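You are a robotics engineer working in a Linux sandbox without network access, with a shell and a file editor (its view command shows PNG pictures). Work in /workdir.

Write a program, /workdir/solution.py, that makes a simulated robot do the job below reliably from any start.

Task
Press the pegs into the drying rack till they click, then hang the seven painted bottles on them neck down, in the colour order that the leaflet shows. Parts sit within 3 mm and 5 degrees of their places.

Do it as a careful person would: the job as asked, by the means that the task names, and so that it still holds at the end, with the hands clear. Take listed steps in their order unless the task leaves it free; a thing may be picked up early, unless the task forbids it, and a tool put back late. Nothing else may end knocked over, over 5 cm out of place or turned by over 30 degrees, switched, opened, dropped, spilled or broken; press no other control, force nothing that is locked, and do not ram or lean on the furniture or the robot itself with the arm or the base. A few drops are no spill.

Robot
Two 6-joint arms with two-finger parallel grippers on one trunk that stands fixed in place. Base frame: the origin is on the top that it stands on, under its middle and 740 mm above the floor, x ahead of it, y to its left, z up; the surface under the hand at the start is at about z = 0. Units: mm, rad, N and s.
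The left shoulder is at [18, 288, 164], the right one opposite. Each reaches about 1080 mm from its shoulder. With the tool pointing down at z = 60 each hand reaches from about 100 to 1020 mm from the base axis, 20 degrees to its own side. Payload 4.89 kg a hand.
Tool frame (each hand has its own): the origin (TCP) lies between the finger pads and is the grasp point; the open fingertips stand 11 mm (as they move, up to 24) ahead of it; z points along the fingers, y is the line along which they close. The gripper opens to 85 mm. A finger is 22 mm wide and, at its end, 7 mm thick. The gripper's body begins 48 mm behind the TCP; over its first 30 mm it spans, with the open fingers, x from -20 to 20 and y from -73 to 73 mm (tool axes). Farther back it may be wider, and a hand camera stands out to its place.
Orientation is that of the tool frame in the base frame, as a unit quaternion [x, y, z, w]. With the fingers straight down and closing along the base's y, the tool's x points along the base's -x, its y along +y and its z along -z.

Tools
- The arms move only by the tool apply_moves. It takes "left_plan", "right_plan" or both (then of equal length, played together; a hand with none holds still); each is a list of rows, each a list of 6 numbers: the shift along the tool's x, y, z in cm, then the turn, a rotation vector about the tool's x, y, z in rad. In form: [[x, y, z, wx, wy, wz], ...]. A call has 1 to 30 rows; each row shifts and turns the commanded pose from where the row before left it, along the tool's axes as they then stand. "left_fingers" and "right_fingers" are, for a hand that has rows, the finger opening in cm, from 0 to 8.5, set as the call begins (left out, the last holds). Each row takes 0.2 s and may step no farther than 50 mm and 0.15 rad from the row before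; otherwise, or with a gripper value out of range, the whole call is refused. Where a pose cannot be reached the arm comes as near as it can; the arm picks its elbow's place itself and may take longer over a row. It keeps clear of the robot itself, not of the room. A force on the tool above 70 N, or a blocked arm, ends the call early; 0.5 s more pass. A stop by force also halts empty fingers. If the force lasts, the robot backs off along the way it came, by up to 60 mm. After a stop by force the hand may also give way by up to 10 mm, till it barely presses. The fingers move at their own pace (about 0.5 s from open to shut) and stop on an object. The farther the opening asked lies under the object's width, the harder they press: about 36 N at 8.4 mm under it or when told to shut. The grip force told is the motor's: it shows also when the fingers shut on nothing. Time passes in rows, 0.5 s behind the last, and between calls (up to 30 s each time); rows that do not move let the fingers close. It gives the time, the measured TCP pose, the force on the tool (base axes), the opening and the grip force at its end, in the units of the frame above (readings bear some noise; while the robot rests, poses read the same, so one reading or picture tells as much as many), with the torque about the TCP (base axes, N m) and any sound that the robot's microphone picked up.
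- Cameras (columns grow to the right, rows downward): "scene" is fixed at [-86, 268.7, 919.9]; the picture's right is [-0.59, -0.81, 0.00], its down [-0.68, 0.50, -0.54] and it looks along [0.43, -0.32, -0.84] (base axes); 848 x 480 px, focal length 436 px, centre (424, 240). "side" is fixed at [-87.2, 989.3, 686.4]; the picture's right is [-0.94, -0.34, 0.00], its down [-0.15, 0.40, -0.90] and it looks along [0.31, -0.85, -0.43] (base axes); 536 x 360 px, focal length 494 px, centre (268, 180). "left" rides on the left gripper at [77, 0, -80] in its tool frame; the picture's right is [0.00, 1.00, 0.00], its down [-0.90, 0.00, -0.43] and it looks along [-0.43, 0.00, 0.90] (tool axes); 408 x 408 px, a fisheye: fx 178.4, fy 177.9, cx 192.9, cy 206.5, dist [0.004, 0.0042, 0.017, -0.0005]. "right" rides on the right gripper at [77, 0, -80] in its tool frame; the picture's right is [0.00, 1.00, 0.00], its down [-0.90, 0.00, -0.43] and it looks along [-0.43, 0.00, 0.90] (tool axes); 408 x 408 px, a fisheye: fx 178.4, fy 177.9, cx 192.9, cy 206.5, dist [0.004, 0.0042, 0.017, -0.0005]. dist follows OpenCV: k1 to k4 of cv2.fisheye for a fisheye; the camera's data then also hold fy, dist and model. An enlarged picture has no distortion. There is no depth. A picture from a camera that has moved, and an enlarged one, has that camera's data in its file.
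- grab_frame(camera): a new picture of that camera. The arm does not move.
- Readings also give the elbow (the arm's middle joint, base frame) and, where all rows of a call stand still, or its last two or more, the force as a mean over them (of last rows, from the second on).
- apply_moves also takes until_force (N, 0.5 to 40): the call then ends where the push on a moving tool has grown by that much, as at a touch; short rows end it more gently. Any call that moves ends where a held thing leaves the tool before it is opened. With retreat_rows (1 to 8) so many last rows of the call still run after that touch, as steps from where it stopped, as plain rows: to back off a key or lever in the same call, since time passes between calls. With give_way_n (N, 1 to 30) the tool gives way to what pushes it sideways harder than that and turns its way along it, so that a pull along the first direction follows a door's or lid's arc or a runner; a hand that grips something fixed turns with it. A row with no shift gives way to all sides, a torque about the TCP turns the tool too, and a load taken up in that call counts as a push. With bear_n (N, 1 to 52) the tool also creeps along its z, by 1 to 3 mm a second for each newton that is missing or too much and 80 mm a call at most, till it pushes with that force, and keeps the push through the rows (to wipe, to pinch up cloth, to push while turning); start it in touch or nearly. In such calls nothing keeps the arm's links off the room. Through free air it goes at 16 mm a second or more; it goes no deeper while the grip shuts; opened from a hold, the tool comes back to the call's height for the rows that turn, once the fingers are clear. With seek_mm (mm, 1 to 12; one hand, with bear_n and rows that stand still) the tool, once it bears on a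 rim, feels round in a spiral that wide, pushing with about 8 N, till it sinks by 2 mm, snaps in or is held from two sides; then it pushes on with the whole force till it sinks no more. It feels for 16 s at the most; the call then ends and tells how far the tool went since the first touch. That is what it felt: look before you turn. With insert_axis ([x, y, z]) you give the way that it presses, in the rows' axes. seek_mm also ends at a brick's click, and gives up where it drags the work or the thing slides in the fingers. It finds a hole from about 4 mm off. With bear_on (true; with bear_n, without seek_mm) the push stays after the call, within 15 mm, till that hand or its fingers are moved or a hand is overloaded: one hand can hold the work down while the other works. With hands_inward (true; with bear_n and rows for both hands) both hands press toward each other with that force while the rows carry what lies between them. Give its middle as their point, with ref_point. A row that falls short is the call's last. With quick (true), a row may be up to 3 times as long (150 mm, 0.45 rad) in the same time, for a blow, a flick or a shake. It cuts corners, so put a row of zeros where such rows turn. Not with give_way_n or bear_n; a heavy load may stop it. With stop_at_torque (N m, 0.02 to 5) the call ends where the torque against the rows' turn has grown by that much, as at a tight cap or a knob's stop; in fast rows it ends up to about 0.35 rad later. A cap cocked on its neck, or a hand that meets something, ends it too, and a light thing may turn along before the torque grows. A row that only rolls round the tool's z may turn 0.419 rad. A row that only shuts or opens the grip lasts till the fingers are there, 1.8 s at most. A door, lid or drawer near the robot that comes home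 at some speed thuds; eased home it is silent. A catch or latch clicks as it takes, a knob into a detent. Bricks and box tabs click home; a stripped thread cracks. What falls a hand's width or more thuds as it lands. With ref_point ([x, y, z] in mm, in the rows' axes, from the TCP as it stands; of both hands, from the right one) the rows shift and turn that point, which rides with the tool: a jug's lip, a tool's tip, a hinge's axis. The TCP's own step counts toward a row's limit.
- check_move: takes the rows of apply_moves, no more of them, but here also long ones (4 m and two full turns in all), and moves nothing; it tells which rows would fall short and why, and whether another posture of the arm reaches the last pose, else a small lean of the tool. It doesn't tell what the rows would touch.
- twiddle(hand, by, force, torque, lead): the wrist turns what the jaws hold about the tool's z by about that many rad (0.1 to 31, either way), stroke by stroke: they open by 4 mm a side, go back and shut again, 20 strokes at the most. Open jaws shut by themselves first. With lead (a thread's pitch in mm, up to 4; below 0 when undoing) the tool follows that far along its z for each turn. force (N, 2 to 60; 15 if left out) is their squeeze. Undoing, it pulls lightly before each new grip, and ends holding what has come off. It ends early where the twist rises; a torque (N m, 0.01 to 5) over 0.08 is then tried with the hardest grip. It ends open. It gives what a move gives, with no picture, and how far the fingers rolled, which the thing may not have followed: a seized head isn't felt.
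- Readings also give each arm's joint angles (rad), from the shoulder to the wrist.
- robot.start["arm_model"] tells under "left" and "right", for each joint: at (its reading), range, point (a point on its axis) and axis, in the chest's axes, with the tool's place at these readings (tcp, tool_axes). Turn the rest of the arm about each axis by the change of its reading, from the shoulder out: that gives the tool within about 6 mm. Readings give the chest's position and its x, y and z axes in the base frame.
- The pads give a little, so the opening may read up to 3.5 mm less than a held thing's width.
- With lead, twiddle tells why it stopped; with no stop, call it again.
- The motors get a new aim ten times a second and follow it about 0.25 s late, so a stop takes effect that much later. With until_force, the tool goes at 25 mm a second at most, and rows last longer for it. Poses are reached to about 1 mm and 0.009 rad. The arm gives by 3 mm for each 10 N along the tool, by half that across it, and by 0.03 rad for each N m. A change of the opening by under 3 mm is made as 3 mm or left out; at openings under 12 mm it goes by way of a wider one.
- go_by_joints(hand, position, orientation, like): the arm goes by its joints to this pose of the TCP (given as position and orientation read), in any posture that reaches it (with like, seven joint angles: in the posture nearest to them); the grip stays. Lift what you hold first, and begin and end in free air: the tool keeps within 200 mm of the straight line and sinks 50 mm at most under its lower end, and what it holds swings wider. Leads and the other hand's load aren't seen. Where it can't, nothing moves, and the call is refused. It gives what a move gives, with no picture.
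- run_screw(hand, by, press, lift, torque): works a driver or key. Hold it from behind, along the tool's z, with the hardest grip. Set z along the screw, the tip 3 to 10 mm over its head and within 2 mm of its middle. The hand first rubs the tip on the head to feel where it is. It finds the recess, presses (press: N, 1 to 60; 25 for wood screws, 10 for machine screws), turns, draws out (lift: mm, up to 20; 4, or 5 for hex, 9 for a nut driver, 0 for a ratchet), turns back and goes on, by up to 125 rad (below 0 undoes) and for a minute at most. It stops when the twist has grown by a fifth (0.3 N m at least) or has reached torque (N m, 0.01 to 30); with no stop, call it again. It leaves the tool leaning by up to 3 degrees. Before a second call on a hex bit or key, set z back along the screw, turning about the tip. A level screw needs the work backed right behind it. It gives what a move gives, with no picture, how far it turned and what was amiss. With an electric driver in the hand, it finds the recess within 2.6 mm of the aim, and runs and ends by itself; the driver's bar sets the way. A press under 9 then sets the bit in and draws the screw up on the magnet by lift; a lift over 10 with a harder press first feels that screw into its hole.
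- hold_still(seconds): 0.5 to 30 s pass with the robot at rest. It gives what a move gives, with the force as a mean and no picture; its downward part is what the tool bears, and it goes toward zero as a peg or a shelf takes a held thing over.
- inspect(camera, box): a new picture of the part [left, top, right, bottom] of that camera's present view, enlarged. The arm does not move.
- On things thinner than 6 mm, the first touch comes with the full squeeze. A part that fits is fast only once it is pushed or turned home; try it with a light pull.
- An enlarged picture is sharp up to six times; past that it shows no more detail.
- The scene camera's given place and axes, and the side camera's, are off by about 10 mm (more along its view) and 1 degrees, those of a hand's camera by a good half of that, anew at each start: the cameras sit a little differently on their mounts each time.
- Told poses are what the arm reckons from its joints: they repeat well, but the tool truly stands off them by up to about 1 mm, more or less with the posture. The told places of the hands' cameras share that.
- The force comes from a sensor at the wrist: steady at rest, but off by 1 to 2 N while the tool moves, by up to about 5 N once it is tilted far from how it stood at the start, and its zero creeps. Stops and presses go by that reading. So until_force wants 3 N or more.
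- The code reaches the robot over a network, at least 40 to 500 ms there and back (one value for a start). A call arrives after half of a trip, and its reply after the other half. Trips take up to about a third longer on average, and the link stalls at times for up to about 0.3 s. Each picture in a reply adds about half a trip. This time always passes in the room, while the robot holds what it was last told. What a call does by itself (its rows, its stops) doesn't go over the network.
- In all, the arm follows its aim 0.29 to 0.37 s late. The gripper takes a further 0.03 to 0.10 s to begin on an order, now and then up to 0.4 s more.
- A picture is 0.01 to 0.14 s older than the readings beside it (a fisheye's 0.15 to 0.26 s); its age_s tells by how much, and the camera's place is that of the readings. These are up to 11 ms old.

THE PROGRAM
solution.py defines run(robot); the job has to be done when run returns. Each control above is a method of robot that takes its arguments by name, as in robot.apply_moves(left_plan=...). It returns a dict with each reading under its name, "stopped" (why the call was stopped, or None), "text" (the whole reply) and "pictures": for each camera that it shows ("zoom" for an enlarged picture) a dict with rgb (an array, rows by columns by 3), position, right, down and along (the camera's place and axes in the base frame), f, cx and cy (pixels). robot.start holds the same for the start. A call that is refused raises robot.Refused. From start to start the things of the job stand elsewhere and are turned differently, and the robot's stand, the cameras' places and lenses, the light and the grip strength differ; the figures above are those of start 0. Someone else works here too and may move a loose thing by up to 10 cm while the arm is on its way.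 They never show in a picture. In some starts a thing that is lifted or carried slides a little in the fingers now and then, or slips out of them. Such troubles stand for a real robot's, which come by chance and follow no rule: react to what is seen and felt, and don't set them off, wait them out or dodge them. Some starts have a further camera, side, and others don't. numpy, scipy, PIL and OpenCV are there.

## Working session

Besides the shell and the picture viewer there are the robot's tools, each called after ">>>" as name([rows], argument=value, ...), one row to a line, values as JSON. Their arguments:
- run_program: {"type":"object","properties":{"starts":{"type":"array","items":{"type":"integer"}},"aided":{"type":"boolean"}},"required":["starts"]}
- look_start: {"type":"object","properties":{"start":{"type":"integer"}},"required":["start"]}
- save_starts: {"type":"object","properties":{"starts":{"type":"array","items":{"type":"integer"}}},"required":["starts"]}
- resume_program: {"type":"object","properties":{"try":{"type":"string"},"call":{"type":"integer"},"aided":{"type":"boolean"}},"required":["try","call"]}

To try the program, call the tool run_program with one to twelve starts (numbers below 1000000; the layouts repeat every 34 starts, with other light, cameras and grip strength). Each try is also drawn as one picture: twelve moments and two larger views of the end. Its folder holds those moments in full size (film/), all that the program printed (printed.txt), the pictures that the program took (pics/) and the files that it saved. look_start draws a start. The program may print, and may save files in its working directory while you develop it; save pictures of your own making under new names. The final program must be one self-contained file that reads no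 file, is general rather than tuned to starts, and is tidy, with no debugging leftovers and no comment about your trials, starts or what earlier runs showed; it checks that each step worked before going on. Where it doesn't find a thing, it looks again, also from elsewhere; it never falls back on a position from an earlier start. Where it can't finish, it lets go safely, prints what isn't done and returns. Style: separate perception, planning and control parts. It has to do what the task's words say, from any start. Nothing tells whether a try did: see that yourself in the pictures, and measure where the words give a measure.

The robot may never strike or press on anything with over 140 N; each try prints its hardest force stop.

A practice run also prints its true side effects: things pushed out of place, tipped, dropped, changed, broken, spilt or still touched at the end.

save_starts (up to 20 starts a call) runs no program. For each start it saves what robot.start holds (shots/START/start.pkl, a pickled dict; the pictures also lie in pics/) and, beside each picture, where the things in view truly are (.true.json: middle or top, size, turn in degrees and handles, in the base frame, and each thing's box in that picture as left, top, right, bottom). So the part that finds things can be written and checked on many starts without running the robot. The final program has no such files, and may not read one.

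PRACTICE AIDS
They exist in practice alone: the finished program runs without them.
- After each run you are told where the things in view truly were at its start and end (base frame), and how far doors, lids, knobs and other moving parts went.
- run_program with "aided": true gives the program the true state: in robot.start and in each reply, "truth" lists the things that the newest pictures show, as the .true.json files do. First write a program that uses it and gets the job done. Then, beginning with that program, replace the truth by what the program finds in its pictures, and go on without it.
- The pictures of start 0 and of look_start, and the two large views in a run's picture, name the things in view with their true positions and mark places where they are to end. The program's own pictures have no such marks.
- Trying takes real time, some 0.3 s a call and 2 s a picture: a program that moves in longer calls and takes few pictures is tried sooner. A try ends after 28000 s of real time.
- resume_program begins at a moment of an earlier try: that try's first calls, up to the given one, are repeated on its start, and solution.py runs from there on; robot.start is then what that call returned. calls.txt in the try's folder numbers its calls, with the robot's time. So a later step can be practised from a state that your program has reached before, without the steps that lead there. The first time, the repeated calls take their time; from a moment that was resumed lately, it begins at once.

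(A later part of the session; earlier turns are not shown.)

```bash
cd /workdir; for d in runs/01[0-9]_*; do f=$d/printed.txt; if grep -q "has left" $f; then echo "$d: $(grep 'has left' $f | cut -c1-70 | tr '\n' '|') => $(tail -2 $f | grep -v END | tail -1 | cut -c1-50)"; fi; done; ls runs | grep -c '^01[0-9]'
```

```text
runs/012_start70: Setback: the pink cordial bottle has left the left hand.| => Not done: the cordial bottle for place 2 is not hu
runs/013_start75: Setback: the pink mini bottle has left the right hand.| => All pegs are pressed home and all bottles hang.
runs/014_start113: Setback: the black cordial bottle has left the right hand.|Setback: the blue mini bottle has left the left hand.| => All pegs are pressed home and all bottles hang.
runs/014_start120: Setback: the long peg has left the right hand.| => Not done: the long peg for place 3 is not pressed 
runs/014_start122: Setback: the black cordial bottle has left the right hand.| => All pegs are pressed home and all bottles hang.
runs/014_start125: Setback: the pink cordial bottle has left the right hand.|Setback: the black cordial bottle has left the right hand.| => Not done: the cordial bottle for place 3 is not hu
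runs/015_start103: Setback: the pink mini bottle has left the right hand.| => All pegs are pressed home and all bottles hang.
runs/015_start120: Setback: the pink mini bottle has left the right hand.| => All pegs are pressed home and all bottles hang.
runs/015_start126: Setback: the pink mini bottle has left the right hand.| => All pegs are pressed home and all bottles hang.
runs/016_start2042: Setback: the blue mini bottle has left the left hand.| => All pegs are pressed home and all bottles hang.
runs/016_start2043: Setback: the pink mini bottle has left the right hand.| => All pegs are pressed home and all bottles hang.
runs/016_start2047: Setback: the white mini bottle has left the left hand.| => All pegs are pressed home and all bottles hang.
runs/016_start2053: Setback: the blue mini bottle has left the left hand.| => All pegs are pressed home and all bottles hang.
runs/019_start2049: Setback: the blue mini bottle has left the right hand.| => All pegs are pressed home and all bottles hang.
runs/019_start2057: Setback: the pink mini bottle has left the left hand.| => All pegs are pressed home and all bottles hang.
runs/019_start2058: Setback: the short peg has left the right hand.| => Not done: the short peg for place 6 is not pressed
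76
```

```bash
cd /workdir; cat src/c4_find.py
```

```text
# ======================================================================================
# Perception: finding the parts and reading the leaflet
# ======================================================================================

TABLE_X, TABLE_Y = (-80.0, 700.0), (-980.0, 780.0)


def level_grid(step, height):
    return np.stack(np.meshgrid(np.arange(*TABLE_X, step), np.arange(*TABLE_Y, step), [height], indexing="ij"), -1)[:, :, 0]


def sweep(views, places, outline, reach):
    """For each place, the mean clarity of the edges within so many mm of an outline that is set there.
    outline(places, eye) gives points and tangents, as arrays of places by points."""
    total, weight = np.zeros((2,) + places.shape[:-1])
    for view in views:
        shown = view.shows(places)
        if shown.any():
            points, tangents = outline(places[shown], view.eye)
            pixels = view.project(points)
            ahead, scale = view.project(points + tangents) - pixels, np.median(view.scale(places[shown]))
            counts = view.holds(pixels) * np.clip(4 * norm(ahead) / scale - 0.6, 0, 1)
            total[shown] += (counts * view.edges.at(pixels, ahead[..., ::-1] * [1, -1], reach * scale)).mean(-1)
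            weight[shown] += counts.mean(-1)
    return total / (weight + 0.3)


def peg_sides(axis, heights):
    """The outline, for a sweep, of a peg's two sides at these distances along its axis."""

    def outline(places, eye):
        points = places[:, None] + np.multiply.outer(heights, axis)
        aside = LONG_PEG.radius * unit(np.cross(axis, eye - points))
        return np.concatenate([points - aside, points + aside], 1), axis

    return outline


def best_apart(places, worth, least, spacing, count):
    """The indices of the best places that are worth at least so much and lie that far apart."""
    left, chosen = np.flatnonzero(worth >= least), []
    while len(left) and len(chosen) < count:
        chosen.append(left[np.argmax(worth[left])])
        left = left[norm(places[left] - places[chosen[-1]]) > spacing]
    return chosen


def views_of(views, points, count=5):
    """The views that show most of these points, one from each standpoint."""
    chosen = []
    shares = [view.shows(points).mean() - norm(view.project(points.mean(0)) / view.size - 0.5) / 100 for view in views]
    for index in np.argsort(shares)[::-1]:
        if shares[index] > 0.3 and all(norm(views[index].eye - view.eye) > 5 for view in chosen):
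            chosen.append(views[index])
    return chosen[:count]


def colour_at(views, points, screens=NO_BALLS):
    """The name of the paint at these points, or "" if too few of them can be seen."""
    tones = [view.tones(sample(view.rgb, view.project(points[view.shows(points, screens)]))) for view in views]
    red, green, blue = np.concatenate(tones + [np.zeros((0, 3))]).T
    if len(red) < len(points) / 3:
        return ""
    pink, azure = np.mean((red + blue - 2 * green > 0.17) & (red > green + 0.08)), np.mean((blue > red + 0.1) & (green > red + 0.08))
    if max(pink, azure) > 0.25:
        return "pink" if pink > azure else "blue"
    return "white" if np.median(green) > np.log(100) else "black"


def paint_of(views, bottle, others):
    """A bottle's colour, taken mostly from its shoulder, where it has no label."""
    ring_points = [ring(bottle.point(height), bottle.axis, 0.6 * bottle.shape.radius_at(height), 8)[0]
                   for height in bottle.shape.length * np.array([0.12, 0.3, 0.5, 0.58, 0.64, 0.7, 0.76])]
    return colour_at(views, np.concatenate(ring_points), part_balls([other for other in others if other is not bottle]))


def level_frame(part):
    """An upright frame at a part's middle; its x runs along a part that lies."""
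    return pose_of(part.middle, part.axis if part.lying else X, Z)


def refit(views, part, shift, others=(), rise=0.7, lean=0.004, tries=1500):
    """Fit a resting part that may be off by about so much sideways, in height and, if it stands, in lean."""
    turns = [0, rise / 100, shift / 45] if part.lying else [lean, lean, 0]
    floor = HOLDER_TOP if part.shape in PEGS and not part.lying else -np.inf
    return fit_part(views_of(views, part.point(np.linspace(0.3, 1, 5) * part.shape.length)), part, level_frame(part),
                    [shift, shift, rise, *turns], others, lambda points: points[:, 2] > floor, tries)


def fit_load(views, part, tool):
    """Fit a held part as it is thought to lie in the fingers or, where that is clearly better, as slid along its axis,
    or as shifted and swung between the pads."""
    pads, best = place(tool, 6 * Z), None
    frame = pose_of(pads, np.cross(tool[:3, 1], part.axis), part.axis)

    def exposed(points):
        return norm(points - pads) > (21 if part.shape in PEGS else 0)

    for shift, slide, swing, gain in ((1.0, 0.8, 0.008, 0), (1.0, 14, 0.008, 0.03), (4, 4, 0.06, 0.08), (8, 8, 0.35, 0.1)):
        seen, fit = fit_part(views, part, frame, [shift, 0.6, slide, 0.005, swing, 0.005], (), exposed, int(400 * shift + 100 * slide + 400))
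        if best is None or fit.clarity > best[1].clarity + gain:
            best = seen, fit
        if best[1].clarity > 0.8:
            break
    return best


def overlap(one, two):
    return part_distance(one.point(np.linspace(0.15, 0.85, 8) * one.shape.length), two).min() < 0.5 * one.shape.radius


def clearest(fitted, known, least):
    """Of these (part, fit) pairs, the parts that are clearly seen and lie neither in a clearer one nor in a known one."""
    kept = []
    for part, fit in sorted(fitted, key=lambda pair: -pair[1].clarity):
        if fit.clarity > least and fit.seen > 0.7 and not any(overlap(part, other) for other in [*known, *kept]):
            kept.append(part)
    return kept


def wooden(views, points):
    """Whether each point has the colour of wood in most of the views that show it."""
    votes = np.zeros(points.shape[:-1])
    for view in views:
        shown = view.shows(points)
        red, _, blue = view.tones(sample(view.rgb, view.project(points[shown]))).T
        votes[shown] += np.where(red - blue > 0.2, 1, -1)
    return votes > 0


def peg_clarity(views, feet, heights, reach=1.5):
    """How clear the sides of upright pegs with these feet are, at these heights above the feet."""
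    return sweep(views, feet + heights.mean() * Z, peg_sides(Z, heights - heights.mean()), reach)


def find_holder(views, room):
    """The floors of the holder's row of slots, found by the pegs in them and the holes of the empty ones, or None."""
    step, heights = 2.0, np.arange(43, 133, 12)
    grid = level_grid(step, HOLDER_FLOOR)
    likely, worth = (room.distance(grid + 88 * Z) > 12) & wooden(views, grid + 88 * Z), np.zeros(grid.shape[:2], np.float32)
    worth[likely] = peg_clarity(views, grid[likely], heights, 1.2)
    for view in views:
        for x, y, _ in np.rint((view.on_level(hole_spots(view), HOLDER_TOP) - grid[0, 0]) / step).astype(int).tolist():
            cv2.circle(worth, (y, x), 1, 0.55, -1)
    places, slots = grid.reshape(-1, 3), np.arange(len(HOLES)) * HOLDER_PITCH
    peaks = places[best_apart(places, worth.ravel(), 0.2, 14, 25)]
    ways = heading(np.arange(0, np.pi, 0.008))[:, None, None]
    rows = (peaks[:, None, None, None] + (slots - slots[:, None])[..., None] * ways).reshape(-1, len(slots), 3)
    cells = (rows - grid[0, 0])[..., [1, 0]] / step
    # Unlike a row of pegs, a long straight edge shows between the slots too.
    worths = sample(worth, cells).mean(1) - sample(worth, (cells[:, 1:] + cells[:, :-1]) / 2).mean(1) / 2
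    if worths.max(initial=0) < 0.38:
        return None
    row = rows[np.argmax(worths)]
    moves = pose_from_vector(np.random.default_rng(0).normal(size=(400, 6)) * [1.2, 1.2, 0, 0, 0, 0.008])
    rows = np.array([row.mean(0) + place(move, row - row.mean(0)) for move in moves])
    return rows[np.argsort(peg_clarity(views, rows, heights, 0.5).mean(1))[-15:]].mean(0)


def standing_pegs(views, feet):
    """The pegs that are seen to stand on these feet, the clearest first."""
    lower, upper = peg_clarity(views, feet, np.arange(43, 133, 12)), peg_clarity(views, feet, np.arange(142, 163, 2))
    return [Part(LONG_PEG if upper[i] > 0.48 else SHORT_PEG, feet[i], Z) for i in np.argsort(-lower) if lower[i] > 0.42]


def end_contrast(views, peg):
    """How much the tone changes across the fainter one of a peg's two ends."""
    changes = []
    for end in (peg, peg.reversed()):
        points = end.point(np.array([8.0, -8.0]))
        tones = [view.tones(sample(view.rgb, view.project(points))) for view in views if view.shows(points).all()]
        changes.append(np.median([norm(inside - outside) for inside, outside in tones] or [0]))
    return min(changes)


def fallen_pegs(views, shapes, rack, room):
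    """Pegs of these shapes that lie about on the table, the board or the rack, the clearest first."""
    places = level_grid(4, BOARD_TOP).reshape(-1, 3)
    places[box_distance(places, rack, RACK_SIZE / 2 + [0, 0, 50]) < 0, 2] = RACK_SIZE[2] + LONG_PEG.radius
    places = places[(room.distance(places) > 2) & wooden(views, places)]
    axes = heading(np.arange(18) * np.pi / 18)
    worth = np.array([sweep(views, places, peg_sides(axis, np.arange(-40, 41, 20)), 2) for axis in axes])
    fitted = []
    for i, shape in itertools.product(best_apart(places, worth.max(0), 0.4, 45, 14), shapes):
        axis = axes[worth[:, i].argmax()]
        peg = Part(shape, places[i] - shape.length / 2 * axis, axis)
        near = views_of(views, peg.point(np.linspace(0, shape.length, 5)))
        peg = fit_part(near, peg, level_frame(peg), [25, 2, 6, 0, 0.06, 0.08], room.parts, tries=2500)[0]
        fitted.append(refit(views, peg, 2, room.parts, rise=3, tries=500))
    fitted = [(peg, fit) for peg, fit in fitted if wooden(views, peg.middle[None])[0] and end_contrast(views, peg) > 0.22]
    return clearest(fitted, room.parts, 0.55)


def thickness(views, points, pegs=()):
    """How many mm each point lies within painted things, in the view in which that is least."""
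    least = np.full(points.shape[:-1], np.inf)
    for view in views:
        shown = view.shows(points)
        if shown.any():
            depth = sample(view.paint_depth(pegs), view.project(points[shown])) / view.scale(points[shown])
            least[shown] = np.minimum(least[shown], depth)
    return np.where(np.isfinite(least), least, 0)


def is_gone(views, bottle, others=()):
    """Whether these views show bare table where the bottle's body should be."""
    points = bottle.point(np.array([0.25, 0.35, 0.45]) * bottle.shape.length)
    screens = part_balls([other for other in others if other is not bottle]) + [0, 0, 0, 4]
    views = [view for view in views if view.shows(points, screens).all()]
    return bool(views) and thickness(views, points).max() < 0


def bottle_guesses(views, room):
    """Bottles, standing and lying, that would fill the painted things in these views."""
    step, level, pegs = 4.0, BOARD_TOP / 2, [part for part in room.parts if part.shape in PEGS]
    grids, guesses = np.array([level_grid(step, 26.0), level_grid(step, 52.0)]), []
    planes = np.minimum(thickness(views, grids, pegs), replace(room, floor=-100).distance(grids[0]) + 5).astype(np.float32)
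    ridges = (planes > 8) & (planes < 33) & (planes > ndimage.maximum_filter(planes, (1, 5, 5)) - 4)
    for shape in BOTTLES if ridges[0].any() else ():
        heights = np.linspace(-0.08, 1.08, 12) * shape.length
        wanted = -part_distance(np.multiply.outer(heights, Z), Part(shape, 0 * Z, Z))

        def worth(found):
            return -np.nanmean(np.clip(wanted - found, 0, 15) + 0.4 * np.clip(found - wanted, 0, 14), -1)

        feet = grids[0, ridges.any(0)] * [1, 1, 0] + level * Z
        worths = worth(np.where(heights > 15, thickness(views, feet[:, None] + heights[:, None] * Z, pegs), np.nan))
        guesses += [Part(shape, feet[i], Z) for i in best_apart(feet, worths, -6, 30, 40)]
        axes = np.repeat(heading(np.arange(36) * np.pi / 18), ridges[0].sum(), 0)
        feet = np.tile(grids[0, ridges[0]] * [1, 1, 0], (36, 1)) + (level + shape.radius) * Z - 0.3 * shape.length * axes
        points = feet[:, None] + heights[:, None] * axes[:, None]
        worths = worth(sample(planes[0], (points - grids[0, 0, 0])[..., [1, 0]] / step))
        guesses += [Part(shape, feet[i], axes[i]) for i in best_apart(np.c_[points[:, 0], points[:, -1]], worths, -3.5, 60, 20)]
    return guesses


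def standing_bottles(views, room):
    """Roughly where bottles stand. Each is fitted in one view at a time, so the cameras need not be trimmed yet."""
    return [guess for guess in bottle_guesses(views, room) if not guess.lying and any(
        refit([view], guess, 5, rise=4, tries=400)[1].clarity > 0.55 for view in views_of(views, guess.middle[None]))]


def settle(views, part, others):
    """Fit a part anew as resting right on the table or on the board, unless it clearly rests on something else."""
    axis = unit(part.axis * [1, 1, 0]) if part.lying else Z
    sight = part.middle - np.mean([view.eye for view in views_of(views, part.middle[None]) or views], 0)
    feet = [part.foot + (level + part.shape.radius * part.lying - part.foot[2]) / sight[2] * sight for level in (0.0, BOARD_TOP)]
    fitted = [refit(views, replace(part, foot=foot, axis=axis), 2, others, rise=0.3, tries=300) for foot in feet]
    best, free = max(fitted, key=lambda pair: pair[1].clarity), refit(views, part, 2, others, rise=4, tries=600)
    return free if free[1].clarity > best[1].clarity + 0.1 else best


def find_bottles(views, room):
    """The loose bottles, with their colours, that lie or stand where the room is free; the clearest first."""
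    fitted = [refit(views, guess, 5, room.parts, rise=4, tries=600) for guess in bottle_guesses(views, room)]
    likely = clearest(fitted, room.parts, 0.4)
    fitted = [settle(views, part, room.parts + [other for other in likely if other is not part]) for part in likely]
    found = clearest(fitted, room.parts, 0.6)
    return [replace(part, colour=paint_of(views, part, room.parts + found)) for part in found]


def rack_outline(pose, scale=1.0, radii=()):
    """Points and tangents of the edges of the rack's top, drawn to a scale, and of circles with these radii on its places."""
    pieces = [ring(hole, Z, radius, 12) for hole, radius in zip(HOLES, radii)]
    for side, (way, out) in itertools.product((-1, 1), ((X, Y), (Y, X))):
        length = dot(RACK_SIZE, way) / 2 - 15
        points = side * RACK_SIZE / 2 * out + np.arange(-length, length + 1, 22.5 if radii else 5)[:, None] * way
        pieces.append((points, np.tile(way, (len(points), 1))))
    points, tangents = map(np.concatenate, zip(*pieces))
    return place(pose, scale * points), tangents @ pose[:3, :3].T


def rack_move(views, rack, contents):
    """The move by which the rack, with these parts in it, is seen to have slid, or None if it is not seen."""
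    move = np.eye(4)
    for shift, screens in ((50, []), (2, contents)):
        fit = fit_outline(views, lambda step, eye: rack_outline(step @ move @ rack), move @ rack, [shift, shift, 0.3, 0, 0, shift / 200],
                          part_balls([part.moved(move) for part in screens]), tries=600 + 100 * shift)
        move = fit.move @ move
    return move if fit.clarity > 0.7 and fit.seen > 0.6 else None


def plan_outline(plan):
    """The leaflet's plan of the rack: its frame, and a disc for each bottle."""
    return rack_outline(plan, PLAN_SCALE, [shape.radius for shape in BOTTLE_FOR])


def find_plan(views, screens=NO_BALLS):
    """The pose of the leaflet's plan of the rack, with its axes as those of the rack that it shows, or None."""
    up = np.sin(LEAFLET_LEAN) * X + np.cos(LEAFLET_LEAN) * Z
    places = level_grid(4, PLAN_UP * up[2]).reshape(-1, 3)
    places = places[places[:, 0] > 350]
    points, tangents = plan_outline(pose_of(0 * Z, up, np.cross(up, Y)))
    worth = sweep(views, places, lambda places, eye: (places[:, None] + points[::2], tangents[::2]), 2.5)
    found = []
    for spot in places[best_apart(places, worth, 0.3, 20, 3)]:
        plan = pose_of(spot, up, np.cross(up, Y))
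        fit = fit_outline(views_of(views, place(plan, PLAN_SCALE * HOLES)), lambda move, eye: plan_outline(move @ plan),
                          pose_of(spot, X, Z), [4, 4, 1, 0, 0.005, 0.06], screens)
        found.append((fit.clarity, fit.move @ plan))
    clarity, plan = max(found, key=lambda pair: pair[0], default=(0, None))
    return plan if clarity > 0.55 else None


def read_plan(views, plan, screens):
    """The colour of each disc of the plan; "" where it is not seen from the front."""
    views = [view for view in views if dot(unit(view.eye - plan[:3, 3]), plan[:3, 2]) > 0.4]
    return [colour_at(views, place(plan, PLAN_SCALE * np.concatenate([ring(hole, Z, radius, 8)[0] for radius in (4, 11)])), screens)
            for hole in HOLES]
```

```bash
cd /workdir; cat src/g_scout.py src/f_mover.py
```

```text
class Scout:
    """Takes the cameras about, and keeps the bench true to what they see."""

    SPOTS = (("left", 130), ("left", 400), ("right", -130), ("right", -400), ("right", -660), ("left", -130))
    SHIFTS = ((0, 0, 0), (-80, 130, 0), (50, -110, 0))

    def __init__(self, rig, mover, bench):
        self.rig, self.mover, self.bench = rig, mover, bench
        self.shifts = itertools.cycle(self.SHIFTS)

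    def overview(self):
        """Pictures of the whole table from above, each part of it from two or three standpoints, and from other ones
        than the last time."""
        views, shift = [], next(self.shifts)
        for hand, y in self.SPOTS:
            spot = np.array([330.0, y, 0]) + shift
            if self.mover.look_from([hand], spot, (460, 540), (0, 0.25, 0.5, 0.75), lambda poses, lines: -4000 * lines[:, 2]):
                views += [self.rig.close_up(hand, spot + [dx, dy, 0], 165) for dx in (-130, 130) for dy in (-115, 115)]
        return views

    def overviews(self, first=None):
        """Yields the given overview, and then a few fresh ones for as long as they are asked for."""
        yield first or self.overview()
        for _ in self.SHIFTS[1:]:
            yield self.overview()

    def look_around(self, hands, points, border, count, distances, leans, earlier=(), side=None):
        """Pictures of these points from standpoints as unlike each other, and the earlier views', as can be; if a side
        is given, from that side."""
        middle, views = np.mean(points, 0), []

        def novelty(poses, lines):
            known = [*earlier, *views]
            turned = np.min([angle_between(poses[:, :3, 1], view.pose[:3, 0]) for view in known] or [0], 0)
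            apart = np.min([angle_between(lines, middle - view.eye) for view in known] or [0], 0)
            worth = 900 * np.minimum(turned, 1.5) + 1500 * np.minimum(apart, 0.6)
            return worth if side is None else np.where(lines @ side < -0.55, worth, -np.inf)

        for _ in range(count):
            hand = self.mover.look_from(hands, middle, distances, leans, novelty)
            if hand:
                views.append(self.rig.close_up(hand, points, border))
        return views

    def free_room(self, parts=()):
        """The room that loose parts cannot be in: the fixtures, the robot's feet, and these parts."""
        feet = [(pose_of(arm.base * [1, 1, 0], X, Z), np.array([60, 60, 200])) for arm in self.rig.arms.values()]
        return Room([*parts, *self.bench.mounted], [*self.bench.fixtures(), *feet])

    def survey(self):
        """Find the rack, the holder and the leaflet, trim the cameras, and find the loose parts."""
        bench, mover, views = self.bench, self.mover, []
        mover.guard_shoulders()
        for hand in HANDS:
            mover.unfold(hand)
        for fresh in self.overviews():
            views += fresh
            bench.rack = find_rack(views) if views else None
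            if bench.rack is not None:
                break
        else:
            raise Trouble("the rack is not found")
        bench.loose = standing_bottles(fresh, self.free_room())
        mover.limit_pans()
        self.trim_cameras(views)
        for views in self.overviews(fresh):
            slots = find_holder(views, self.free_room())
            pegs = [] if slots is None else standing_pegs(views, slots)
            plan = find_plan(views, part_balls(pegs))
            if plan is not None and len(pegs) >= len(HOLES) - 1:
                break
        else:
            raise Trouble("the leaflet or the pegs' holder is not found")
        bench.slots, bench.plan = slots, plan
        bench.loose += pegs
        self.search(views)

    def trim_cameras(self, overview):
        """Find each hand camera's true mount and its tint, and the rack's exact pose, from pictures of its holes."""
        bench, views = self.bench, {hand: [] for hand in HANDS}
        overview = [view for view in overview if view.shows(place(bench.rack, HOLES)).sum() >= 3]
        wanting = dict.fromkeys(HANDS, 5)
        for _ in range(3):
            for hand, count in wanting.items():
                views[hand] += self.look_around([hand], place(bench.rack, HOLES), 22, count, (250, 320, 390), (0, 0.4, 0.7), views[hand])
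            bench.rack, agreeing = calibrate(views["left"] + views["right"] + overview, bench.rack, self.rig.trims)
            wanting = {hand: 2 for hand in HANDS if agreeing[hand] < 4 or not views[hand]}
            if not wanting:
                break
        if min(agreeing.values()) < 3:
            raise Trouble("a camera gets too few good sights of the rack")
        for hand in HANDS:
            own = views[hand] or [view for view in overview if view.camera == hand]
            self.rig.trims[hand].tint = rack_tint(own, bench.rack)

    def read_leaflet(self, views=()):
        """Read the colour order; where these views do not show it all, from near by."""
        bench, close = self.bench, []
        for _ in range(4):
            order = read_plan(views, bench.plan, part_balls(bench.parts))
            if all(order):
                bench.order = order
                return
            discs = place(bench.plan, PLAN_SCALE * HOLES)
            close += self.look_around(HANDS, discs, 130, 2, (330, 400), (0.2, 0.4, 0.65), close, bench.plan[:3, 2])
            plan, views = find_plan(close, part_balls(bench.parts)), close
            bench.plan = bench.plan if plan is None else plan
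        raise Trouble("the leaflet's colour order cannot be read")

    def search(self, views=None):
        """Find the loose parts afresh, looking again from elsewhere while some are missing."""
        bench, pegs, bottles = self.bench, [], []
        if views is None:
            self.mover.guard_shoulders()
        for views in self.overviews(views):
            pegs = max(self.loose_pegs(views), pegs, key=len)
            fresh = [self.second_look(views, bottle) for bottle in find_bottles(views, self.free_room(pegs))]
            bottles = fresh + [old for old in bottles if not any(overlap(old, new) for new in fresh) and not is_gone(views, old)]
            wanted = Counter(shape for shape, _ in bench.wanted().elements())
            bench.loose = [part for shape, count in wanted.items()
                           for part in [part for part in pegs + bottles if part.shape is shape][:count]]
            if not all(bench.order):
                self.read_leaflet(views)
            if bench.missing() and len(bench.loose) == wanted.total():
                self.read_leaflet()
            if not bench.missing():
                break
        self.mover.limit_pans()

    def loose_pegs(self, views):
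        """The pegs in the holder. If they are too few, the holder may have shifted, or some lie about."""
        bench = self.bench
        wanted = Counter(shape for shape, _ in bench.wanted().elements() if shape in PEGS)
        pegs = standing_pegs(views, bench.slots) if wanted else []
        slots = find_holder(views, self.free_room()) if len(pegs) < wanted.total() else None
        if slots is not None and len(standing := standing_pegs(views, slots)) > len(pegs):
            bench.slots, pegs = slots, standing
        if len(pegs) < wanted.total():
            lacking = wanted - Counter(peg.shape for peg in pegs)
            fallen = fallen_pegs(views, lacking, bench.rack, self.free_room(pegs))
            pegs += [self.second_look(views, peg) for peg in fallen[:lacking.total()]]
        return pegs

    def second_look(self, views, part):
        """A part that only one standpoint shows is looked at from another, to tell how high it rests."""
        points = part.point(np.linspace(0, part.shape.length, 5))
        views = views_of(views, points)
        if sum(view.shows(points).mean() for view in views) > 1.7:
            return part
        views += self.look_around(HANDS, points, part.shape.radius + 20, 1, (330, 420, 520), (0, 0.3, 0.6), views)
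        return settle(views, part, [])[0]

    def confirm(self, hand, part):
        """Where a loose part is seen to be from close by; it and its neighbours have to be still in their places."""
        rig, bench = self.rig, self.bench
        wide = rig.picture(hand)
        for bottle in bench.loose:
            if bottle.shape in BOTTLES and norm(bottle.middle - part.middle) < 220 and is_gone([wide], bottle, bench.parts):
                raise Moved(f"the {bottle} is no longer in its place")
        view = rig.close_up(hand, [part.foot, part.end], part.shape.radius + 15)
        seen, fit = refit([view], part, 1.5 if part.shape in PEGS else 3, bench.parts)
        if part.shape in BOTTLES and fit.clarity < 0.8:
            settled = settle([view], seen, [other for other in bench.parts if other is not part])
            seen, fit = settled if settled[1].clarity > fit.clarity + 0.07 else (seen, fit)
        if fit.clarity < 0.5:
            raise Moved(f"the {part} is not seen in its place")
        if abs(seen.middle[2] - part.middle[2]) > 6:
            part.foot, part.axis = seen.foot, seen.axis
            raise Trouble(f"the {part} rests at another height than it seemed from afar")
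        return seen

    def measure_load(self, hand, helper=None):
        """See how the load lies in the fingers, with the hand's own camera and that of a helper."""
        rig, part = self.rig, self.rig.held(hand)
        views = [rig.close_up(one, [part.foot, part.end], part.shape.radius + 15) for one in (hand, helper) if one]
        seen, fit = fit_load(views, part, rig.pose(hand))
        if fit.clarity > 0.45:
            rig.load[hand] = seen.moved(np.linalg.inv(rig.pose(hand)))

    def sees_end_on(self, hand):
        """Whether a hand's camera looks so nearly along the bottle in it that the base hides the neck."""
        load, eye = self.rig.load[hand], self.rig.mount(hand)[:3, 3]
        return load.shape in BOTTLES and angle_between(load.axis, load.middle - eye) < 0.3

    def post_helper(self, hand):
        """Aim the other hand's camera at this hand's load from the side, so that it sees how that has swung between the
        pads. Returns that hand, or None."""
        closing = self.rig.pose(hand)[:3, 1]
        return self.mover.look_past(other_hand(hand), self.rig.held(hand).end - 30 * Z, (280, 360), (0.7, 1.0, 1.25),
                                    lambda poses, lines: 4000 * np.abs(lines @ closing))

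    def sight_place(self, hand, index, helper=None):
        """How far a laden hand's camera, or its helper's, sees a hole of the rack or the peg in it off its known place."""
        rig, bench = self.rig, self.bench
        hole, peg, others = bench.hole(index), bench.pegs.get(index), [*bench.parts, rig.held(hand)]
        view = rig.close_up(helper or hand, [hole, peg.end] if peg else hole, 25)
        if peg:
            fit = refit([view], peg, 1.5, others, rise=0.3, lean=0.001)[1]
        else:
            fit = fit_outline([view], lambda move, eye: ring(place(move, hole), Z, HOLE_RADIUS, 32), pose_of(hole, X, Z),
                              [2, 2, 0, 0, 0, 0], part_balls(others))
        if fit.clarity < 0.35 and fit.seen > 0.7:
            rig.arms[hand].failed.append(rig.joints(hand))
            raise Moved(f"the {peg or 'hole'} is not seen in its place")
        top = peg.end if peg else hole
        return (place(fit.move, top) - top) * [1, 1, 0] * (fit.clarity > 0.55 and fit.seen > 0.45)

    def look_at_rack(self):
        """Pictures of the rack and what is on it from three sides, by which its pose is brought up to date."""
        bench, hands = self.bench, [hand for hand in HANDS if self.rig.load[hand] is None]
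        for border in (35, 130):
            corners = place(bench.rack, np.r_[HOLES, HOLES + 150 * Z])
            views = self.look_around(hands, corners, border, 3, (340, 420, 500), (0.3, 0.55, 0.8))
            move = rack_move(views, bench.rack, bench.mounted)
            if move is not None:
                bench.move_rack(move)
                break
        return views

    def hanging_at(self, views, index):
        """The bottle that these views show on that peg, or None."""
        bench = self.bench
        others = [bottle for place_index, bottle in bench.bottles.items() if place_index != index]
        seen, fit = refit(views, bench.hung_bottle(index), 2, others, rise=1.5, lean=0.015)
        return seen if fit.clarity > 0.5 else None


class Mover:
    """Takes the arms through the room, one at a time; the other one makes way where it has to."""

    def __init__(self, rig, bench):
        self.rig, self.bench = rig, bench

    def room(self, hand=None):
        """The room as it is known now; for a hand, with the other arm where it stands."""
        return Room(self.bench.parts, self.bench.obstacles(), hand and self.rig.balls(other_hand(hand)))

    def limit_pans(self):
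        """Keep the shoulders off the parts that stand near them."""
        for hand, arm in self.rig.arms.items():
            arm.pans = free_pans(self.rig.bulk(hand), self.rig.joints(hand), self.bench.parts)

    def guard_shoulders(self):
        """While it is not known where the parts are, keep the shoulders from swinging any farther over the table."""
        for hand, arm in self.rig.arms.items():
            arm.pans = (max(min(self.rig.joints(hand)[0], 0) - 0.02, arm.pans[0]), arm.pans[1])

    def check(self, stopped=None):
        for holder, load in self.rig.load.items():
            if load is not None and self.rig.gap(holder) < 4:
                self.rig.load[holder] = None
                raise Dropped(f"the {load} has left the {holder} hand")
        if stopped:
            raise Moved(f"a move was stopped: {stopped}")

    def travel(self, hand, goal, later=(), gap=None):
        """Go to a posture if there is a free way to it and on through the later ones, and tell whether there was."""
        rig = self.rig
        for caution in (0, 25):
            way = find_way(rig.bulk(hand), rig.joints(hand), goal, replace(self.room(hand), caution=caution))
            if way is None:
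                return False
            if rig.would_reach(hand, np.array([*way, *later])):
                break
        else:
            return False
        self.check(rig.follow(hand, way, gap, pace=1.0 if rig.load[hand] is None else 0.8))
        miss = step_between(rig.pose(hand), rig.arms[hand].pose(goal))
        if norm(miss[:3]) > 8 or norm(miss[3:]) > 0.04:
            rig.arms[hand].failed.append(goal)
            raise Blocked(f"the {hand} arm fell short of its goal")
        return True

    def make_way(self, hand, balls, anyway):
        """Park an arm if it stands in the way of these balls."""
        rig, bulk = self.rig, self.rig.bulk(hand)
        if bulk.gap_to(rig.joints(hand), balls) > 55 and not anyway:
            return
        places = parking_postures(np.clip(rig.joints(hand)[5], -2, 2))
        places = places[slack(bulk, places, self.room(hand), PASSING) >= 0]
        worth = np.interp([bulk.gap_to(q, balls) for q in places], (-200, 45, 120), (-10000, 0, 700))
        for q in places[np.argsort(travel(rig.joints(hand), places) - worth)]:
            if travel(rig.joints(hand), q) < 10 or self.travel(hand, q):
                return

    def go(self, hand, goal, later=(), gap=None, load=None):
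        """Go to a posture. The other arm also makes way for the later postures, in which the hand may get that load."""
        rig, other = self.rig, other_hand(hand)
        bulk = Bulk(rig.arms[hand], max(gap or 0, rig.bulk(hand).gap), load or rig.load[hand])
        passed = np.concatenate([rig.bulk(hand).balls(q) for q in np.linspace(rig.joints(hand), goal, 6)[2:]])
        working = np.concatenate([bulk.balls(q) for q in (goal, *later)])
        for anyway in (False, True):
            self.make_way(other, np.r_[passed, working], anyway)
            if rig.bulk(other).gap_to(rig.joints(other), working) > 10 and self.travel(hand, goal, later, gap):
                return
        rig.arms[hand].failed.append(goal)
        raise Blocked(f"there is no free way for the {hand} arm")

    def rise(self, hand, height):
        """Lift the hand straight up to that height, or as near to it as the arm reaches."""
        rig = self.rig
        start = rig.aim[hand]
        poses = [shifted(start, up * Z) for up in np.linspace(height - start[2, 3], 0, 8, endpoint=False) if up > 0]
        for pose in poses:
            if rig.arms[hand].ease(rig.arms[hand].joints(pose)) >= 0:
                return self.check(rig.slide(hand, pose, 200, rest=0))

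    def unfold(self, hand):
        """Bring an arm that stands in a posture of another kind into the elbow-up one."""
        rig = self.rig
        for goal in parking_postures(0.0)[[7, 9, 11]]:
            if rig.arms[hand].ease(rig.joints(hand)) >= 0:
                return
            way = find_way(rig.bulk(hand), rig.joints(hand), goal, self.room(hand), singular_too=True) or []
            try:
                for a, b in zip(way, way[1:]):
                    for q in np.linspace(a, b, int(travel(a, b) / 350) + 2)[1:]:
                        rig.swing(hand, q)
            except rig.robot.Refused:
                continue

    def sights(self, hands, target, distances, leans, merit, room):
        """Yields hands and free postures whose camera has the target in sight, by the merit of the sight less the way
        there. The merit is a function of the tool poses and the lines of sight."""
        rig, options = self.rig, []
        for hand in hands:
            poses, lines = sight_poses(rig.mount(hand), target, distances, leans)
            q = rig.arms[hand].joints(poses)
            worth = merit(poses, lines) - travel(rig.joints(hand), q) + 400 * np.minimum(rig.arms[hand].ease(q), 0.25)
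            options += [(worth[i], hand, q[i]) for i in np.flatnonzero((rig.arms[hand].ease(q) >= 0) & np.isfinite(worth))]
        bulks = {hand: rig.bulk(hand) for hand in hands}
        other = np.zeros((0, 5)) if room.other is None else room.other[room.other[:, 4] != LOAD]
        for _, hand, q in sorted(options, key=lambda option: -option[0]):
            balls, eye = bulks[hand].balls(q), (rig.arms[hand].pose(q) @ rig.mount(hand))[:3, 3]
            if slack(bulks[hand], q, room, PASSING)[0] >= 0 and not hidden(eye, target, np.r_[balls[balls[:, 4] < BODY], other]):
                yield hand, q

    def look_from(self, hands, target, distances, leans, merit):
        """Aim the camera of one of these hands at the target. Returns the hand, or None."""
        for hand, q in itertools.islice(self.sights(hands, target, distances, leans, merit, self.room()), 3):
            try:
                self.go(hand, q)
                return hand
            except Blocked:
                continue
        return None

    def look_past(self, hand, target, distances, leans, merit):
        """Aim a hand's camera at the target while the other arm stays where it is. Returns the hand, or None."""
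        sights = self.sights([hand], target, distances, leans, merit, replace(self.room(hand), caution=20))
        return hand if any(self.travel(hand, q) for _, q in itertools.islice(sights, 3)) else None
```

```bash
cd /workdir; cat src/d1_plan.py
```

```text
# ======================================================================================
# Planning: the arms' kinematics and bulk, the room, and ways through it
# ======================================================================================

class Arm:
    """Kinematics of one arm. A joint vector holds its six moving joints; arrays of them work too. Pans is the range
    that its first joint is kept to, and failed lists the postures in which a step has not worked."""

    MOVING = [0, 1, 3, 4, 5, 6]

    def __init__(self, model, chest):
        points, axes = np.array(model["point"]), np.array(model["axis"])
        self.base = points[0] + chest
        self.sense = np.sign(axes[0][2])
        self.limits = np.array(model["range"])[self.MOVING]
        inward = self.sense * axes[1]
        self.offsets = (points[[1, 3, 5]] - points[0]) @ inward
        self.pans, self.failed = tuple(self.limits[0]), []
        self.upper = norm(np.cross(points[3] - points[1], inward))
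        self.fore = norm(np.cross(points[4] - points[3], inward))
        self.wrist = abs(dot(points[6] - points[5], axes[5]))
        self.hand = abs(dot(model["tcp"] - points[5], axes[6]))

    def skeleton(self, q):
        """The shoulder's axis, the elbow and wrist in the arm's plane, the wrist link's way, and the tool's pose."""
        q = np.asarray(q, float)
        ahead = heading(self.sense * q[..., 0])
        inward = self.sense * np.cross(Z, ahead)

        def leaning(angle):
            return np.sin(angle)[..., None] * ahead + np.cos(angle)[..., None] * Z

        pitch = q[..., 1] + q[..., 2] - q[..., 3]
        elbow = self.base + self.upper * leaning(q[..., 1])
        wrist = elbow + self.fore * leaning(q[..., 1] + q[..., 2])
        link = leaning(pitch + np.pi / 2)
        z = -leaning(pitch) * np.sin(q[..., 4:5]) + inward * np.cos(q[..., 4:5])
        x = -link * np.cos(q[..., 5:6]) - self.sense * np.cross(z, link) * np.sin(q[..., 5:6])
        tcp = wrist + self.offsets[2] * inward + self.wrist * link + self.hand * z
        return inward, elbow, wrist, link, pose_of(tcp, x, z)

    def pose(self, q):
        return self.skeleton(q)[-1]

    def joints(self, pose):
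        """The elbow-up joint angles for a pose of the tool, with NaN where it is out of reach."""
        x, z = pose[..., :3, 0], pose[..., :3, 2]
        centre = pose[..., :3, 3] - self.hand * z - self.base
        with np.errstate(invalid="ignore"):
            pan = np.arctan2(centre[..., 1], centre[..., 0])
            pan = pan - self.sense * np.arcsin(self.offsets[2] / norm(centre[..., :2]))
            ahead = heading(pan)
            bend = np.arccos(np.clip(self.sense * dot(z, np.cross(Z, ahead)), -1, 1))
            pitch = np.arctan2(-dot(z, ahead), -z[..., 2])
            link = np.cos(pitch)[..., None] * ahead - np.sin(pitch)[..., None] * Z
            wrist = centre - self.wrist * link
            out, up = dot(wrist, ahead), wrist[..., 2]
            elbow = np.arccos((out ** 2 + up ** 2 - self.upper ** 2 - self.fore ** 2) / (2 * self.upper * self.fore))
            lift = np.arctan2(out, up) - np.arctan2(self.fore * np.sin(elbow), self.upper + self.fore * np.cos(elbow))
            roll = np.arctan2(-self.sense * dot(x, np.cross(z, link)), -dot(x, link))
            q = np.stack([self.sense * pan, lift, elbow, lift + elbow - pitch, bend, roll], -1)
            middle = self.limits.mean(1)
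            return (q - middle + np.pi) % (2 * np.pi) - np.pi + middle

    def ease(self, q):
        """How far (rad, roughly) a posture is from joint limits and singular postures; below 0 it is of no use."""
        q = np.asarray(q, float)
        out = (self.upper * np.sin(q[..., 1]) + self.fore * np.sin(q[..., 1] + q[..., 2])
               + self.wrist * np.cos(q[..., 1] + q[..., 2] - q[..., 3]))
        limits = np.minimum(q - self.limits[:, 0], self.limits[:, 1] - q).min(-1) - 0.06
        worst = np.min([limits, q[..., 2] - 0.3, q[..., 4] - 0.3, np.pi - 0.3 - q[..., 4], (out - 90) / 150], 0)
        return np.where((q[..., 0] >= self.pans[0]) & (q[..., 0] <= self.pans[1]), np.nan_to_num(worst, nan=-1.0), -1.0)


MOUNT, UPPER, FORE, WRIST, BODY, FINGER, LOAD = range(7)


def fingertip_reach(gap):
    """How far the fingertips stand ahead of the TCP at that opening."""
    return min(24.0, np.sqrt(57.2 ** 2 - (gap / 2 - 4.5) ** 2) - 32)


def hand_balls(gap, load=None):
    """Balls (x, y, z, radius, group) in the tool's frame that stand for the gripper and what it holds."""
    tip, half = fingertip_reach(gap), gap / 2
    balls = [(0, 0, z, 42, BODY) for z in (-125, -155, -185, -215, -245, -268)]
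    balls += [(84, 0, -102, 21, BODY), (55, 0, -117, 11, BODY), (-42, 0, -99, 21, BODY), (-42, 0, -116, 21, BODY)]
    for side in (-1, 1):
        balls += [(0, side * 11, -68, 21, BODY), (0, side * 22, -88, 25, BODY)]
        knuckle, heel = np.array([half + 20, tip - 56]), np.array([54 + gap / 9, -64 - gap / 4])
        for share in (0, 0.5, 1):
            y, z = knuckle + share * (heel - knuckle)
            balls += [(x, side * y, z, 13, BODY) for x in (-8, 8)]
        balls += [(x, side * (half + 7), tip - 47, 9, BODY) for x in (-7, 7)]
        balls += [(x, side * (half + 3.5), tip - 3.5, 3.6, FINGER) for x in (-7.5, 0, 7.5)]
        balls += [(x, side * (half + 6.5), tip - back, 6.6, FINGER) for x in (-5, 5) for back in (12, 22, 32)]
    if load is not None:
        for height in np.linspace(6, load.shape.length - 6, 9):
            balls.append((*load.point(height), max(load.shape.radius_at(height) + 1, 8), LOAD))
    return np.array(balls, float)


class Bulk:
    """One arm with its hand as a set of balls."""

    FOOT = 4

    def __init__(self, arm, gap, load=None):
        self.arm, self.gap, self.hand = arm, gap, hand_balls(gap, load)
        shoulder, elbow, wrist = arm.offsets
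        # Each row: share of the upper arm, of the forearm, mm inward, along the wrist link, up, ahead, radius, group.
        links = [(0, 0, 0, 0, up, 0, radius, MOUNT) for up, radius in ((-150, 78), (-100, 63), (-50, 63), (5, 66))]
        links += [(0, 0, inward, 0, 0, 0, 62, MOUNT) for inward in np.linspace(50, shoulder + 12, 5)]
        links += [(0, 0, inward, 0, -28, ahead, 44, MOUNT) for inward in shoulder + np.array([-70, -35, -5, 25])
                  for ahead in (-32, 32)]
        links += [(share, 0, shoulder, 0, 0, 0, 58 if share < 0.2 else 51, UPPER) for share in np.linspace(0.1, 0.9, 9)]
        links += [(1, 0, inward, 0, 0, 0, 65, UPPER) for inward in np.linspace(elbow + 15, shoulder + 15, 4)]
        links += [(1, share, elbow, 0, 0, 0, 56 if share < 0.2 else 44, FORE) for share in np.linspace(0.1, 0.9, 9)]
        links += [(1, 1, inward, 0, 0, 0, 46, FORE) for inward in np.linspace(elbow - 20, wrist - 45, 4)]
        links += [(1, 1, wrist, along, 0, 0, 46, WRIST) for along in (-22, 15, 52)]
        self.links = np.array(links, float)
        self.radius = np.r_[self.links[:, 6], self.hand[:, 3]]
        self.group = np.r_[self.links[:, 7], self.hand[:, 4]].astype(int)

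    def centres(self, q):
        """The balls' middles, as an array of postures by balls by 3."""
        inward, elbow, wrist, link, pose = self.arm.skeleton(np.atleast_2d(q))
        ways = np.stack([elbow - self.arm.base, wrist - elbow, inward, link, np.broadcast_to(Z, link.shape),
                         self.arm.sense * np.cross(inward, Z)], 1)
        hand = self.hand[:, :3] @ pose[:, :3, :3].transpose(0, 2, 1) + pose[:, None, :3, 3]
        return np.concatenate([self.arm.base + self.links[:, :6] @ ways, hand], 1)

    def balls(self, q):
        """The balls (x, y, z, radius, group) in one posture."""
        return np.c_[self.centres(q)[0], self.radius, self.group]

    def gap_to(self, q, balls):
        """How near the moving part of the arm comes to these balls in that posture."""
        return ball_gaps(self.centres(q)[0, self.FOOT:], self.radius[self.FOOT:], balls[:, :3], balls[:, 3]).min()


def ball_gaps(centres, radius, others, other_radius):
    """For each ball of the first set, the gap to the nearest ball of the second."""
    squares = dot(centres, centres)[..., None] + dot(others, others)[..., None, :]
    squares = squares - 2 * centres @ np.swapaxes(others, -1, -2)
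    return (np.sqrt(np.maximum(squares, 0)) - other_radius).min(-1) - radius


def corner_distance(excess):
    """Signed distance to a box-like solid, from how far a point lies beyond each pair of its faces."""
    return norm(np.maximum(excess, 0)) + np.minimum(excess.max(-1), 0)


def box_distance(points, pose, half):
    return corner_distance(np.abs((points - pose[:3, 3]) @ pose[:3, :3]) - half)


def part_distance(points, part):
    offset = points - part.foot
    height = offset @ part.axis
    aside = np.sqrt(np.maximum(dot(offset, offset) - height ** 2, 0)) - part.shape.radius_at(height)
    return corner_distance(np.stack([aside, np.abs(height - part.shape.length / 2) - part.shape.length / 2], -1))


TRUNK = np.array([(0, 0, 25, 55), (0, 0, 75, 50), (25, 0, 100, 36), (-60, 0, 105, 52)]
                 + [(62, y, 100, 20) for y in (-15, 0, 15)]
                 + [(-0.31 * up, 0, 110 + up, min(30 + up / 20, 42)) for up in range(0, 800, 35)], float)
CLUTTER_TOP, BOTTLE_TOP = 105.0, 150.0


@dataclass
class Room:
    """What an arm has to keep off besides the table: parts, boxes (pose, half size) and the other arm's balls.
    Caution is a further margin from the robot itself."""

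    parts: list
    boxes: list
    other: np.ndarray = None
    floor: float = 0.0
    caution: float = 0.0

    def without(self, *parts):
        return replace(self, parts=[part for part in self.parts if part not in parts])

    def distance(self, points):
        distance = points[..., 2] - self.floor
        for pose, half in self.boxes:
            distance = np.minimum(distance, box_distance(points, pose, half))
        for part in self.parts:
            near = norm(points - part.middle) < 200
            distance[near] = np.minimum(distance[near], part_distance(points[near], part))
        return distance


# The room that each group of balls is to have around it: in passing, and on the straight last stretch to a part.
PASSING = np.array([3.0, 25, 25, 25, 22, 22, 20])
WORKING = np.array([2.0, 12, 12, 12, 4, 0.5, -1e3])


def ball_slack(bulk, centres, room, margins, target=None):
    """How many mm each ball has to spare beyond its margin; below 0 it is too near to something.

    The target is a part that the fingers may touch, but not the rest of the hand."""
    radius, group = bulk.radius, bulk.group
    spare = room.distance(centres) - radius - margins[group]
    spare[:, group == MOUNT] = 1e3
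    shoulder = np.flatnonzero(group == MOUNT)[Bulk.FOOT:]
    spare[:, shoulder] = Room(room.parts, []).distance(centres[:, shoulder]) - radius[shoulder] - margins[MOUNT]

    def limit(chosen, gaps):
        spare[:, chosen] = np.minimum(spare[:, chosen], gaps)

    def keep_apart(chosen, others, other_radius):
        limit(chosen, ball_gaps(centres[:, chosen], radius[chosen], others, other_radius) - room.caution)

    high = (group > UPPER) & (group < BODY) if margins is WORKING else group > UPPER
    limit(high, centres[:, high, 2] - radius[high] - (CLUTTER_TOP if margins is WORKING else BOTTLE_TOP))
    if target is not None:
        body = group == BODY
        limit(body, part_distance(centres[:, body], target) - radius[body] + 1)
    inner, fore, outer = group <= UPPER, group == FORE, (group >= WRIST) & (margins[group] > 0)
    keep_apart(outer, centres[:, inner], radius[inner] + 26)
    keep_apart((group >= BODY) & (radius < 40), centres[:, fore], radius[fore] + 10)
    keep_apart((group > MOUNT) & (margins[group] > 0), TRUNK[:, :3], TRUNK[:, 3] + 12)
    keep_apart(outer, centres[0, :Bulk.FOOT] * [1, -1, 1], radius[:Bulk.FOOT] + 42)
    if room.other is not None:
        of_links = room.other[:, 4] < BODY
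        keep_apart((group > MOUNT) & (group < BODY), room.other[:, :3], room.other[:, 3] + 42)
        keep_apart((group >= BODY) & (margins[group] > 0), room.other[:, :3],
                   room.other[:, 3] + np.where(of_links, 42, margins[BODY] + 2))
    return spare


def slack(bulk, q, room, margins, target=None):
    """For each posture, the least that any ball has to spare; a posture of no use gets far less than 0."""
    q = np.atleast_2d(q)
    usable = bulk.arm.ease(q) >= 0
    spare = np.full(len(q), -1e3)
    if usable.any():
        spare[usable] = ball_slack(bulk, bulk.centres(q[usable]), room, margins, target).min(1)
    return spare


def free_pans(bulk, q, parts):
    """How far an arm may pan each way from this posture before its low shoulder comes too near to a part."""
    shoulder, ends = np.flatnonzero(bulk.group == MOUNT)[Bulk.FOOT:], []
    for limit in bulk.arm.limits[0]:
        postures = np.tile(q, (150, 1))
        postures[:, 0] = np.linspace(q[0], limit, 150)
        gaps = (Room(parts, []).distance(bulk.centres(postures)[:, shoulder]) - bulk.radius[shoulder]).min(1)
        blocked = np.r_[gaps[1:] < min(PASSING[MOUNT], gaps[0] - 0.2), True]
        ends.append(postures[np.argmax(blocked), 0] + 0.005 * np.sign(limit))
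    return tuple(ends)


def in_shoulders_way(part, arms):
    """Whether a part stands where an arm's low shoulder swings."""
    return not part.lying and any(norm((part.middle - arm.base)[:2]) < 240 for arm in arms.values())


JOINT_REACH = np.array([700.0, 700, 550, 380, 330, 130])


def travel(a, b):
    """Roughly how far, in mm, the hand moves between two postures."""
    return norm((np.asarray(b) - a) * JOINT_REACH)


def find_way(bulk, start, goal, room, singular_too=False):
    """Postures from start to goal such that the straight joint moves between them are free, or None."""
    arm, random = bulk.arm, np.random.default_rng(0)
    end_centres = bulk.centres([start, goal])
    end_lack = np.minimum(ball_slack(bulk, end_centres, room, PASSING) - 1, 0)
    least_ease = -np.inf if singular_too else min(arm.ease(start), arm.ease(goal), 0) - 0.01

    def free(a, b):
        q = np.linspace(a, b, int(travel(a, b) / 25) + 2)
        if arm.ease(q).min() < least_ease:
            return False
        for offset in range(min(3, len(q))):
            centres = bulk.centres(q[offset::3])
            # A ball that is tight for room at an end of the way may stay so while it is near that end.
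            nearness = np.clip(2 - norm(centres[:, None] - end_centres) / 70, 0, 1)
            if (ball_slack(bulk, centres, room, PASSING) < (end_lack * nearness).min(1)).any():
                return False
        return True

    def shortened(way):
        for _ in range(2):
            dense = np.concatenate([np.linspace(a, b, 4)[:-1] for a, b in zip(way, way[1:])] + [way[-1:]])
            way, at = [dense[0]], 0
            while at < len(dense) - 1:
                at = next(i for i in range(len(dense) - 1, at, -1) if i == at + 1 or free(dense[at], dense[i]))
                way.append(dense[at])
            way = way[::-1]
        return way

    def rising(q):
        ways = [[np.array(q)]]
        for above in arm.joints(np.array([shifted(arm.pose(q), up * Z) for up in (60, 120, 180)])):
            if arm.ease(above) < 0 or not free(ways[-1][-1], above):
                break
            ways.append(ways[-1] + [above])
        return ways

    if free(start, goal):
        return [start, goal]
    trees = rising(start), rising(goal)
    for attempt in range(500):
        grown, other = trees[attempt % 2], trees[1 - attempt % 2]
        sample = start + random.random() * (goal - start) + random.normal(0, 0.25 + attempt / 500, 6)
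        sample = np.clip(sample, arm.limits[:, 0] + 0.1, arm.limits[:, 1] - 0.1)
        branch = min(grown, key=lambda way: travel(way[-1], sample))
        sample = branch[-1] + (sample - branch[-1]) * min(1, 400 / travel(branch[-1], sample))
        if free(branch[-1], sample):
            grown.append(branch + [sample])
            meeting = min(other, key=lambda way: travel(way[-1], sample))
            if free(sample, meeting[-1]):
                way = grown[-1] + meeting[::-1]
                return shortened(way[::-1] if attempt % 2 else way)
    return None


def parking_postures(roll):
    """Postures with the hand high up and pointing down, in which an arm may wait. The last one turns the shoulder away
    from the table."""
    ahead = [(pan, -0.3, elbow) for pan in (-0.9, -0.5, -0.2, 0.05, 0.5, 1.0) for elbow in (1.65, 1.2)]
    return np.array([(pan, lift, elbow, lift + elbow, np.pi / 2, roll) for pan, lift, elbow in ahead + [(1.5, -0.6, 1.5)]])


def sight_poses(mount, target, distances, leans, bearings=8, rolls=12):
    """Tool poses whose camera has the target a little above its picture's middle, clear of the fingers.

    A lean is the angle between the line of sight and straight down."""
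    sights = np.array([(distance, lean, bearing, roll) for distance in distances for lean in leans
                       for bearing in np.arange(bearings if lean else 1) * 2 * np.pi / bearings
                       for roll in np.arange(rolls) * 2 * np.pi / rolls])
    distance, lean, bearing, roll = sights.T
    line = np.sin(lean)[:, None] * heading(bearing) - np.cos(lean)[:, None] * Z
    cameras = pose_of(target - distance[:, None] * line, heading(roll), line)
    return cameras @ pose_from_vector([0, 0, 0, -0.2, 0, 0]) @ np.linalg.inv(mount), line
```

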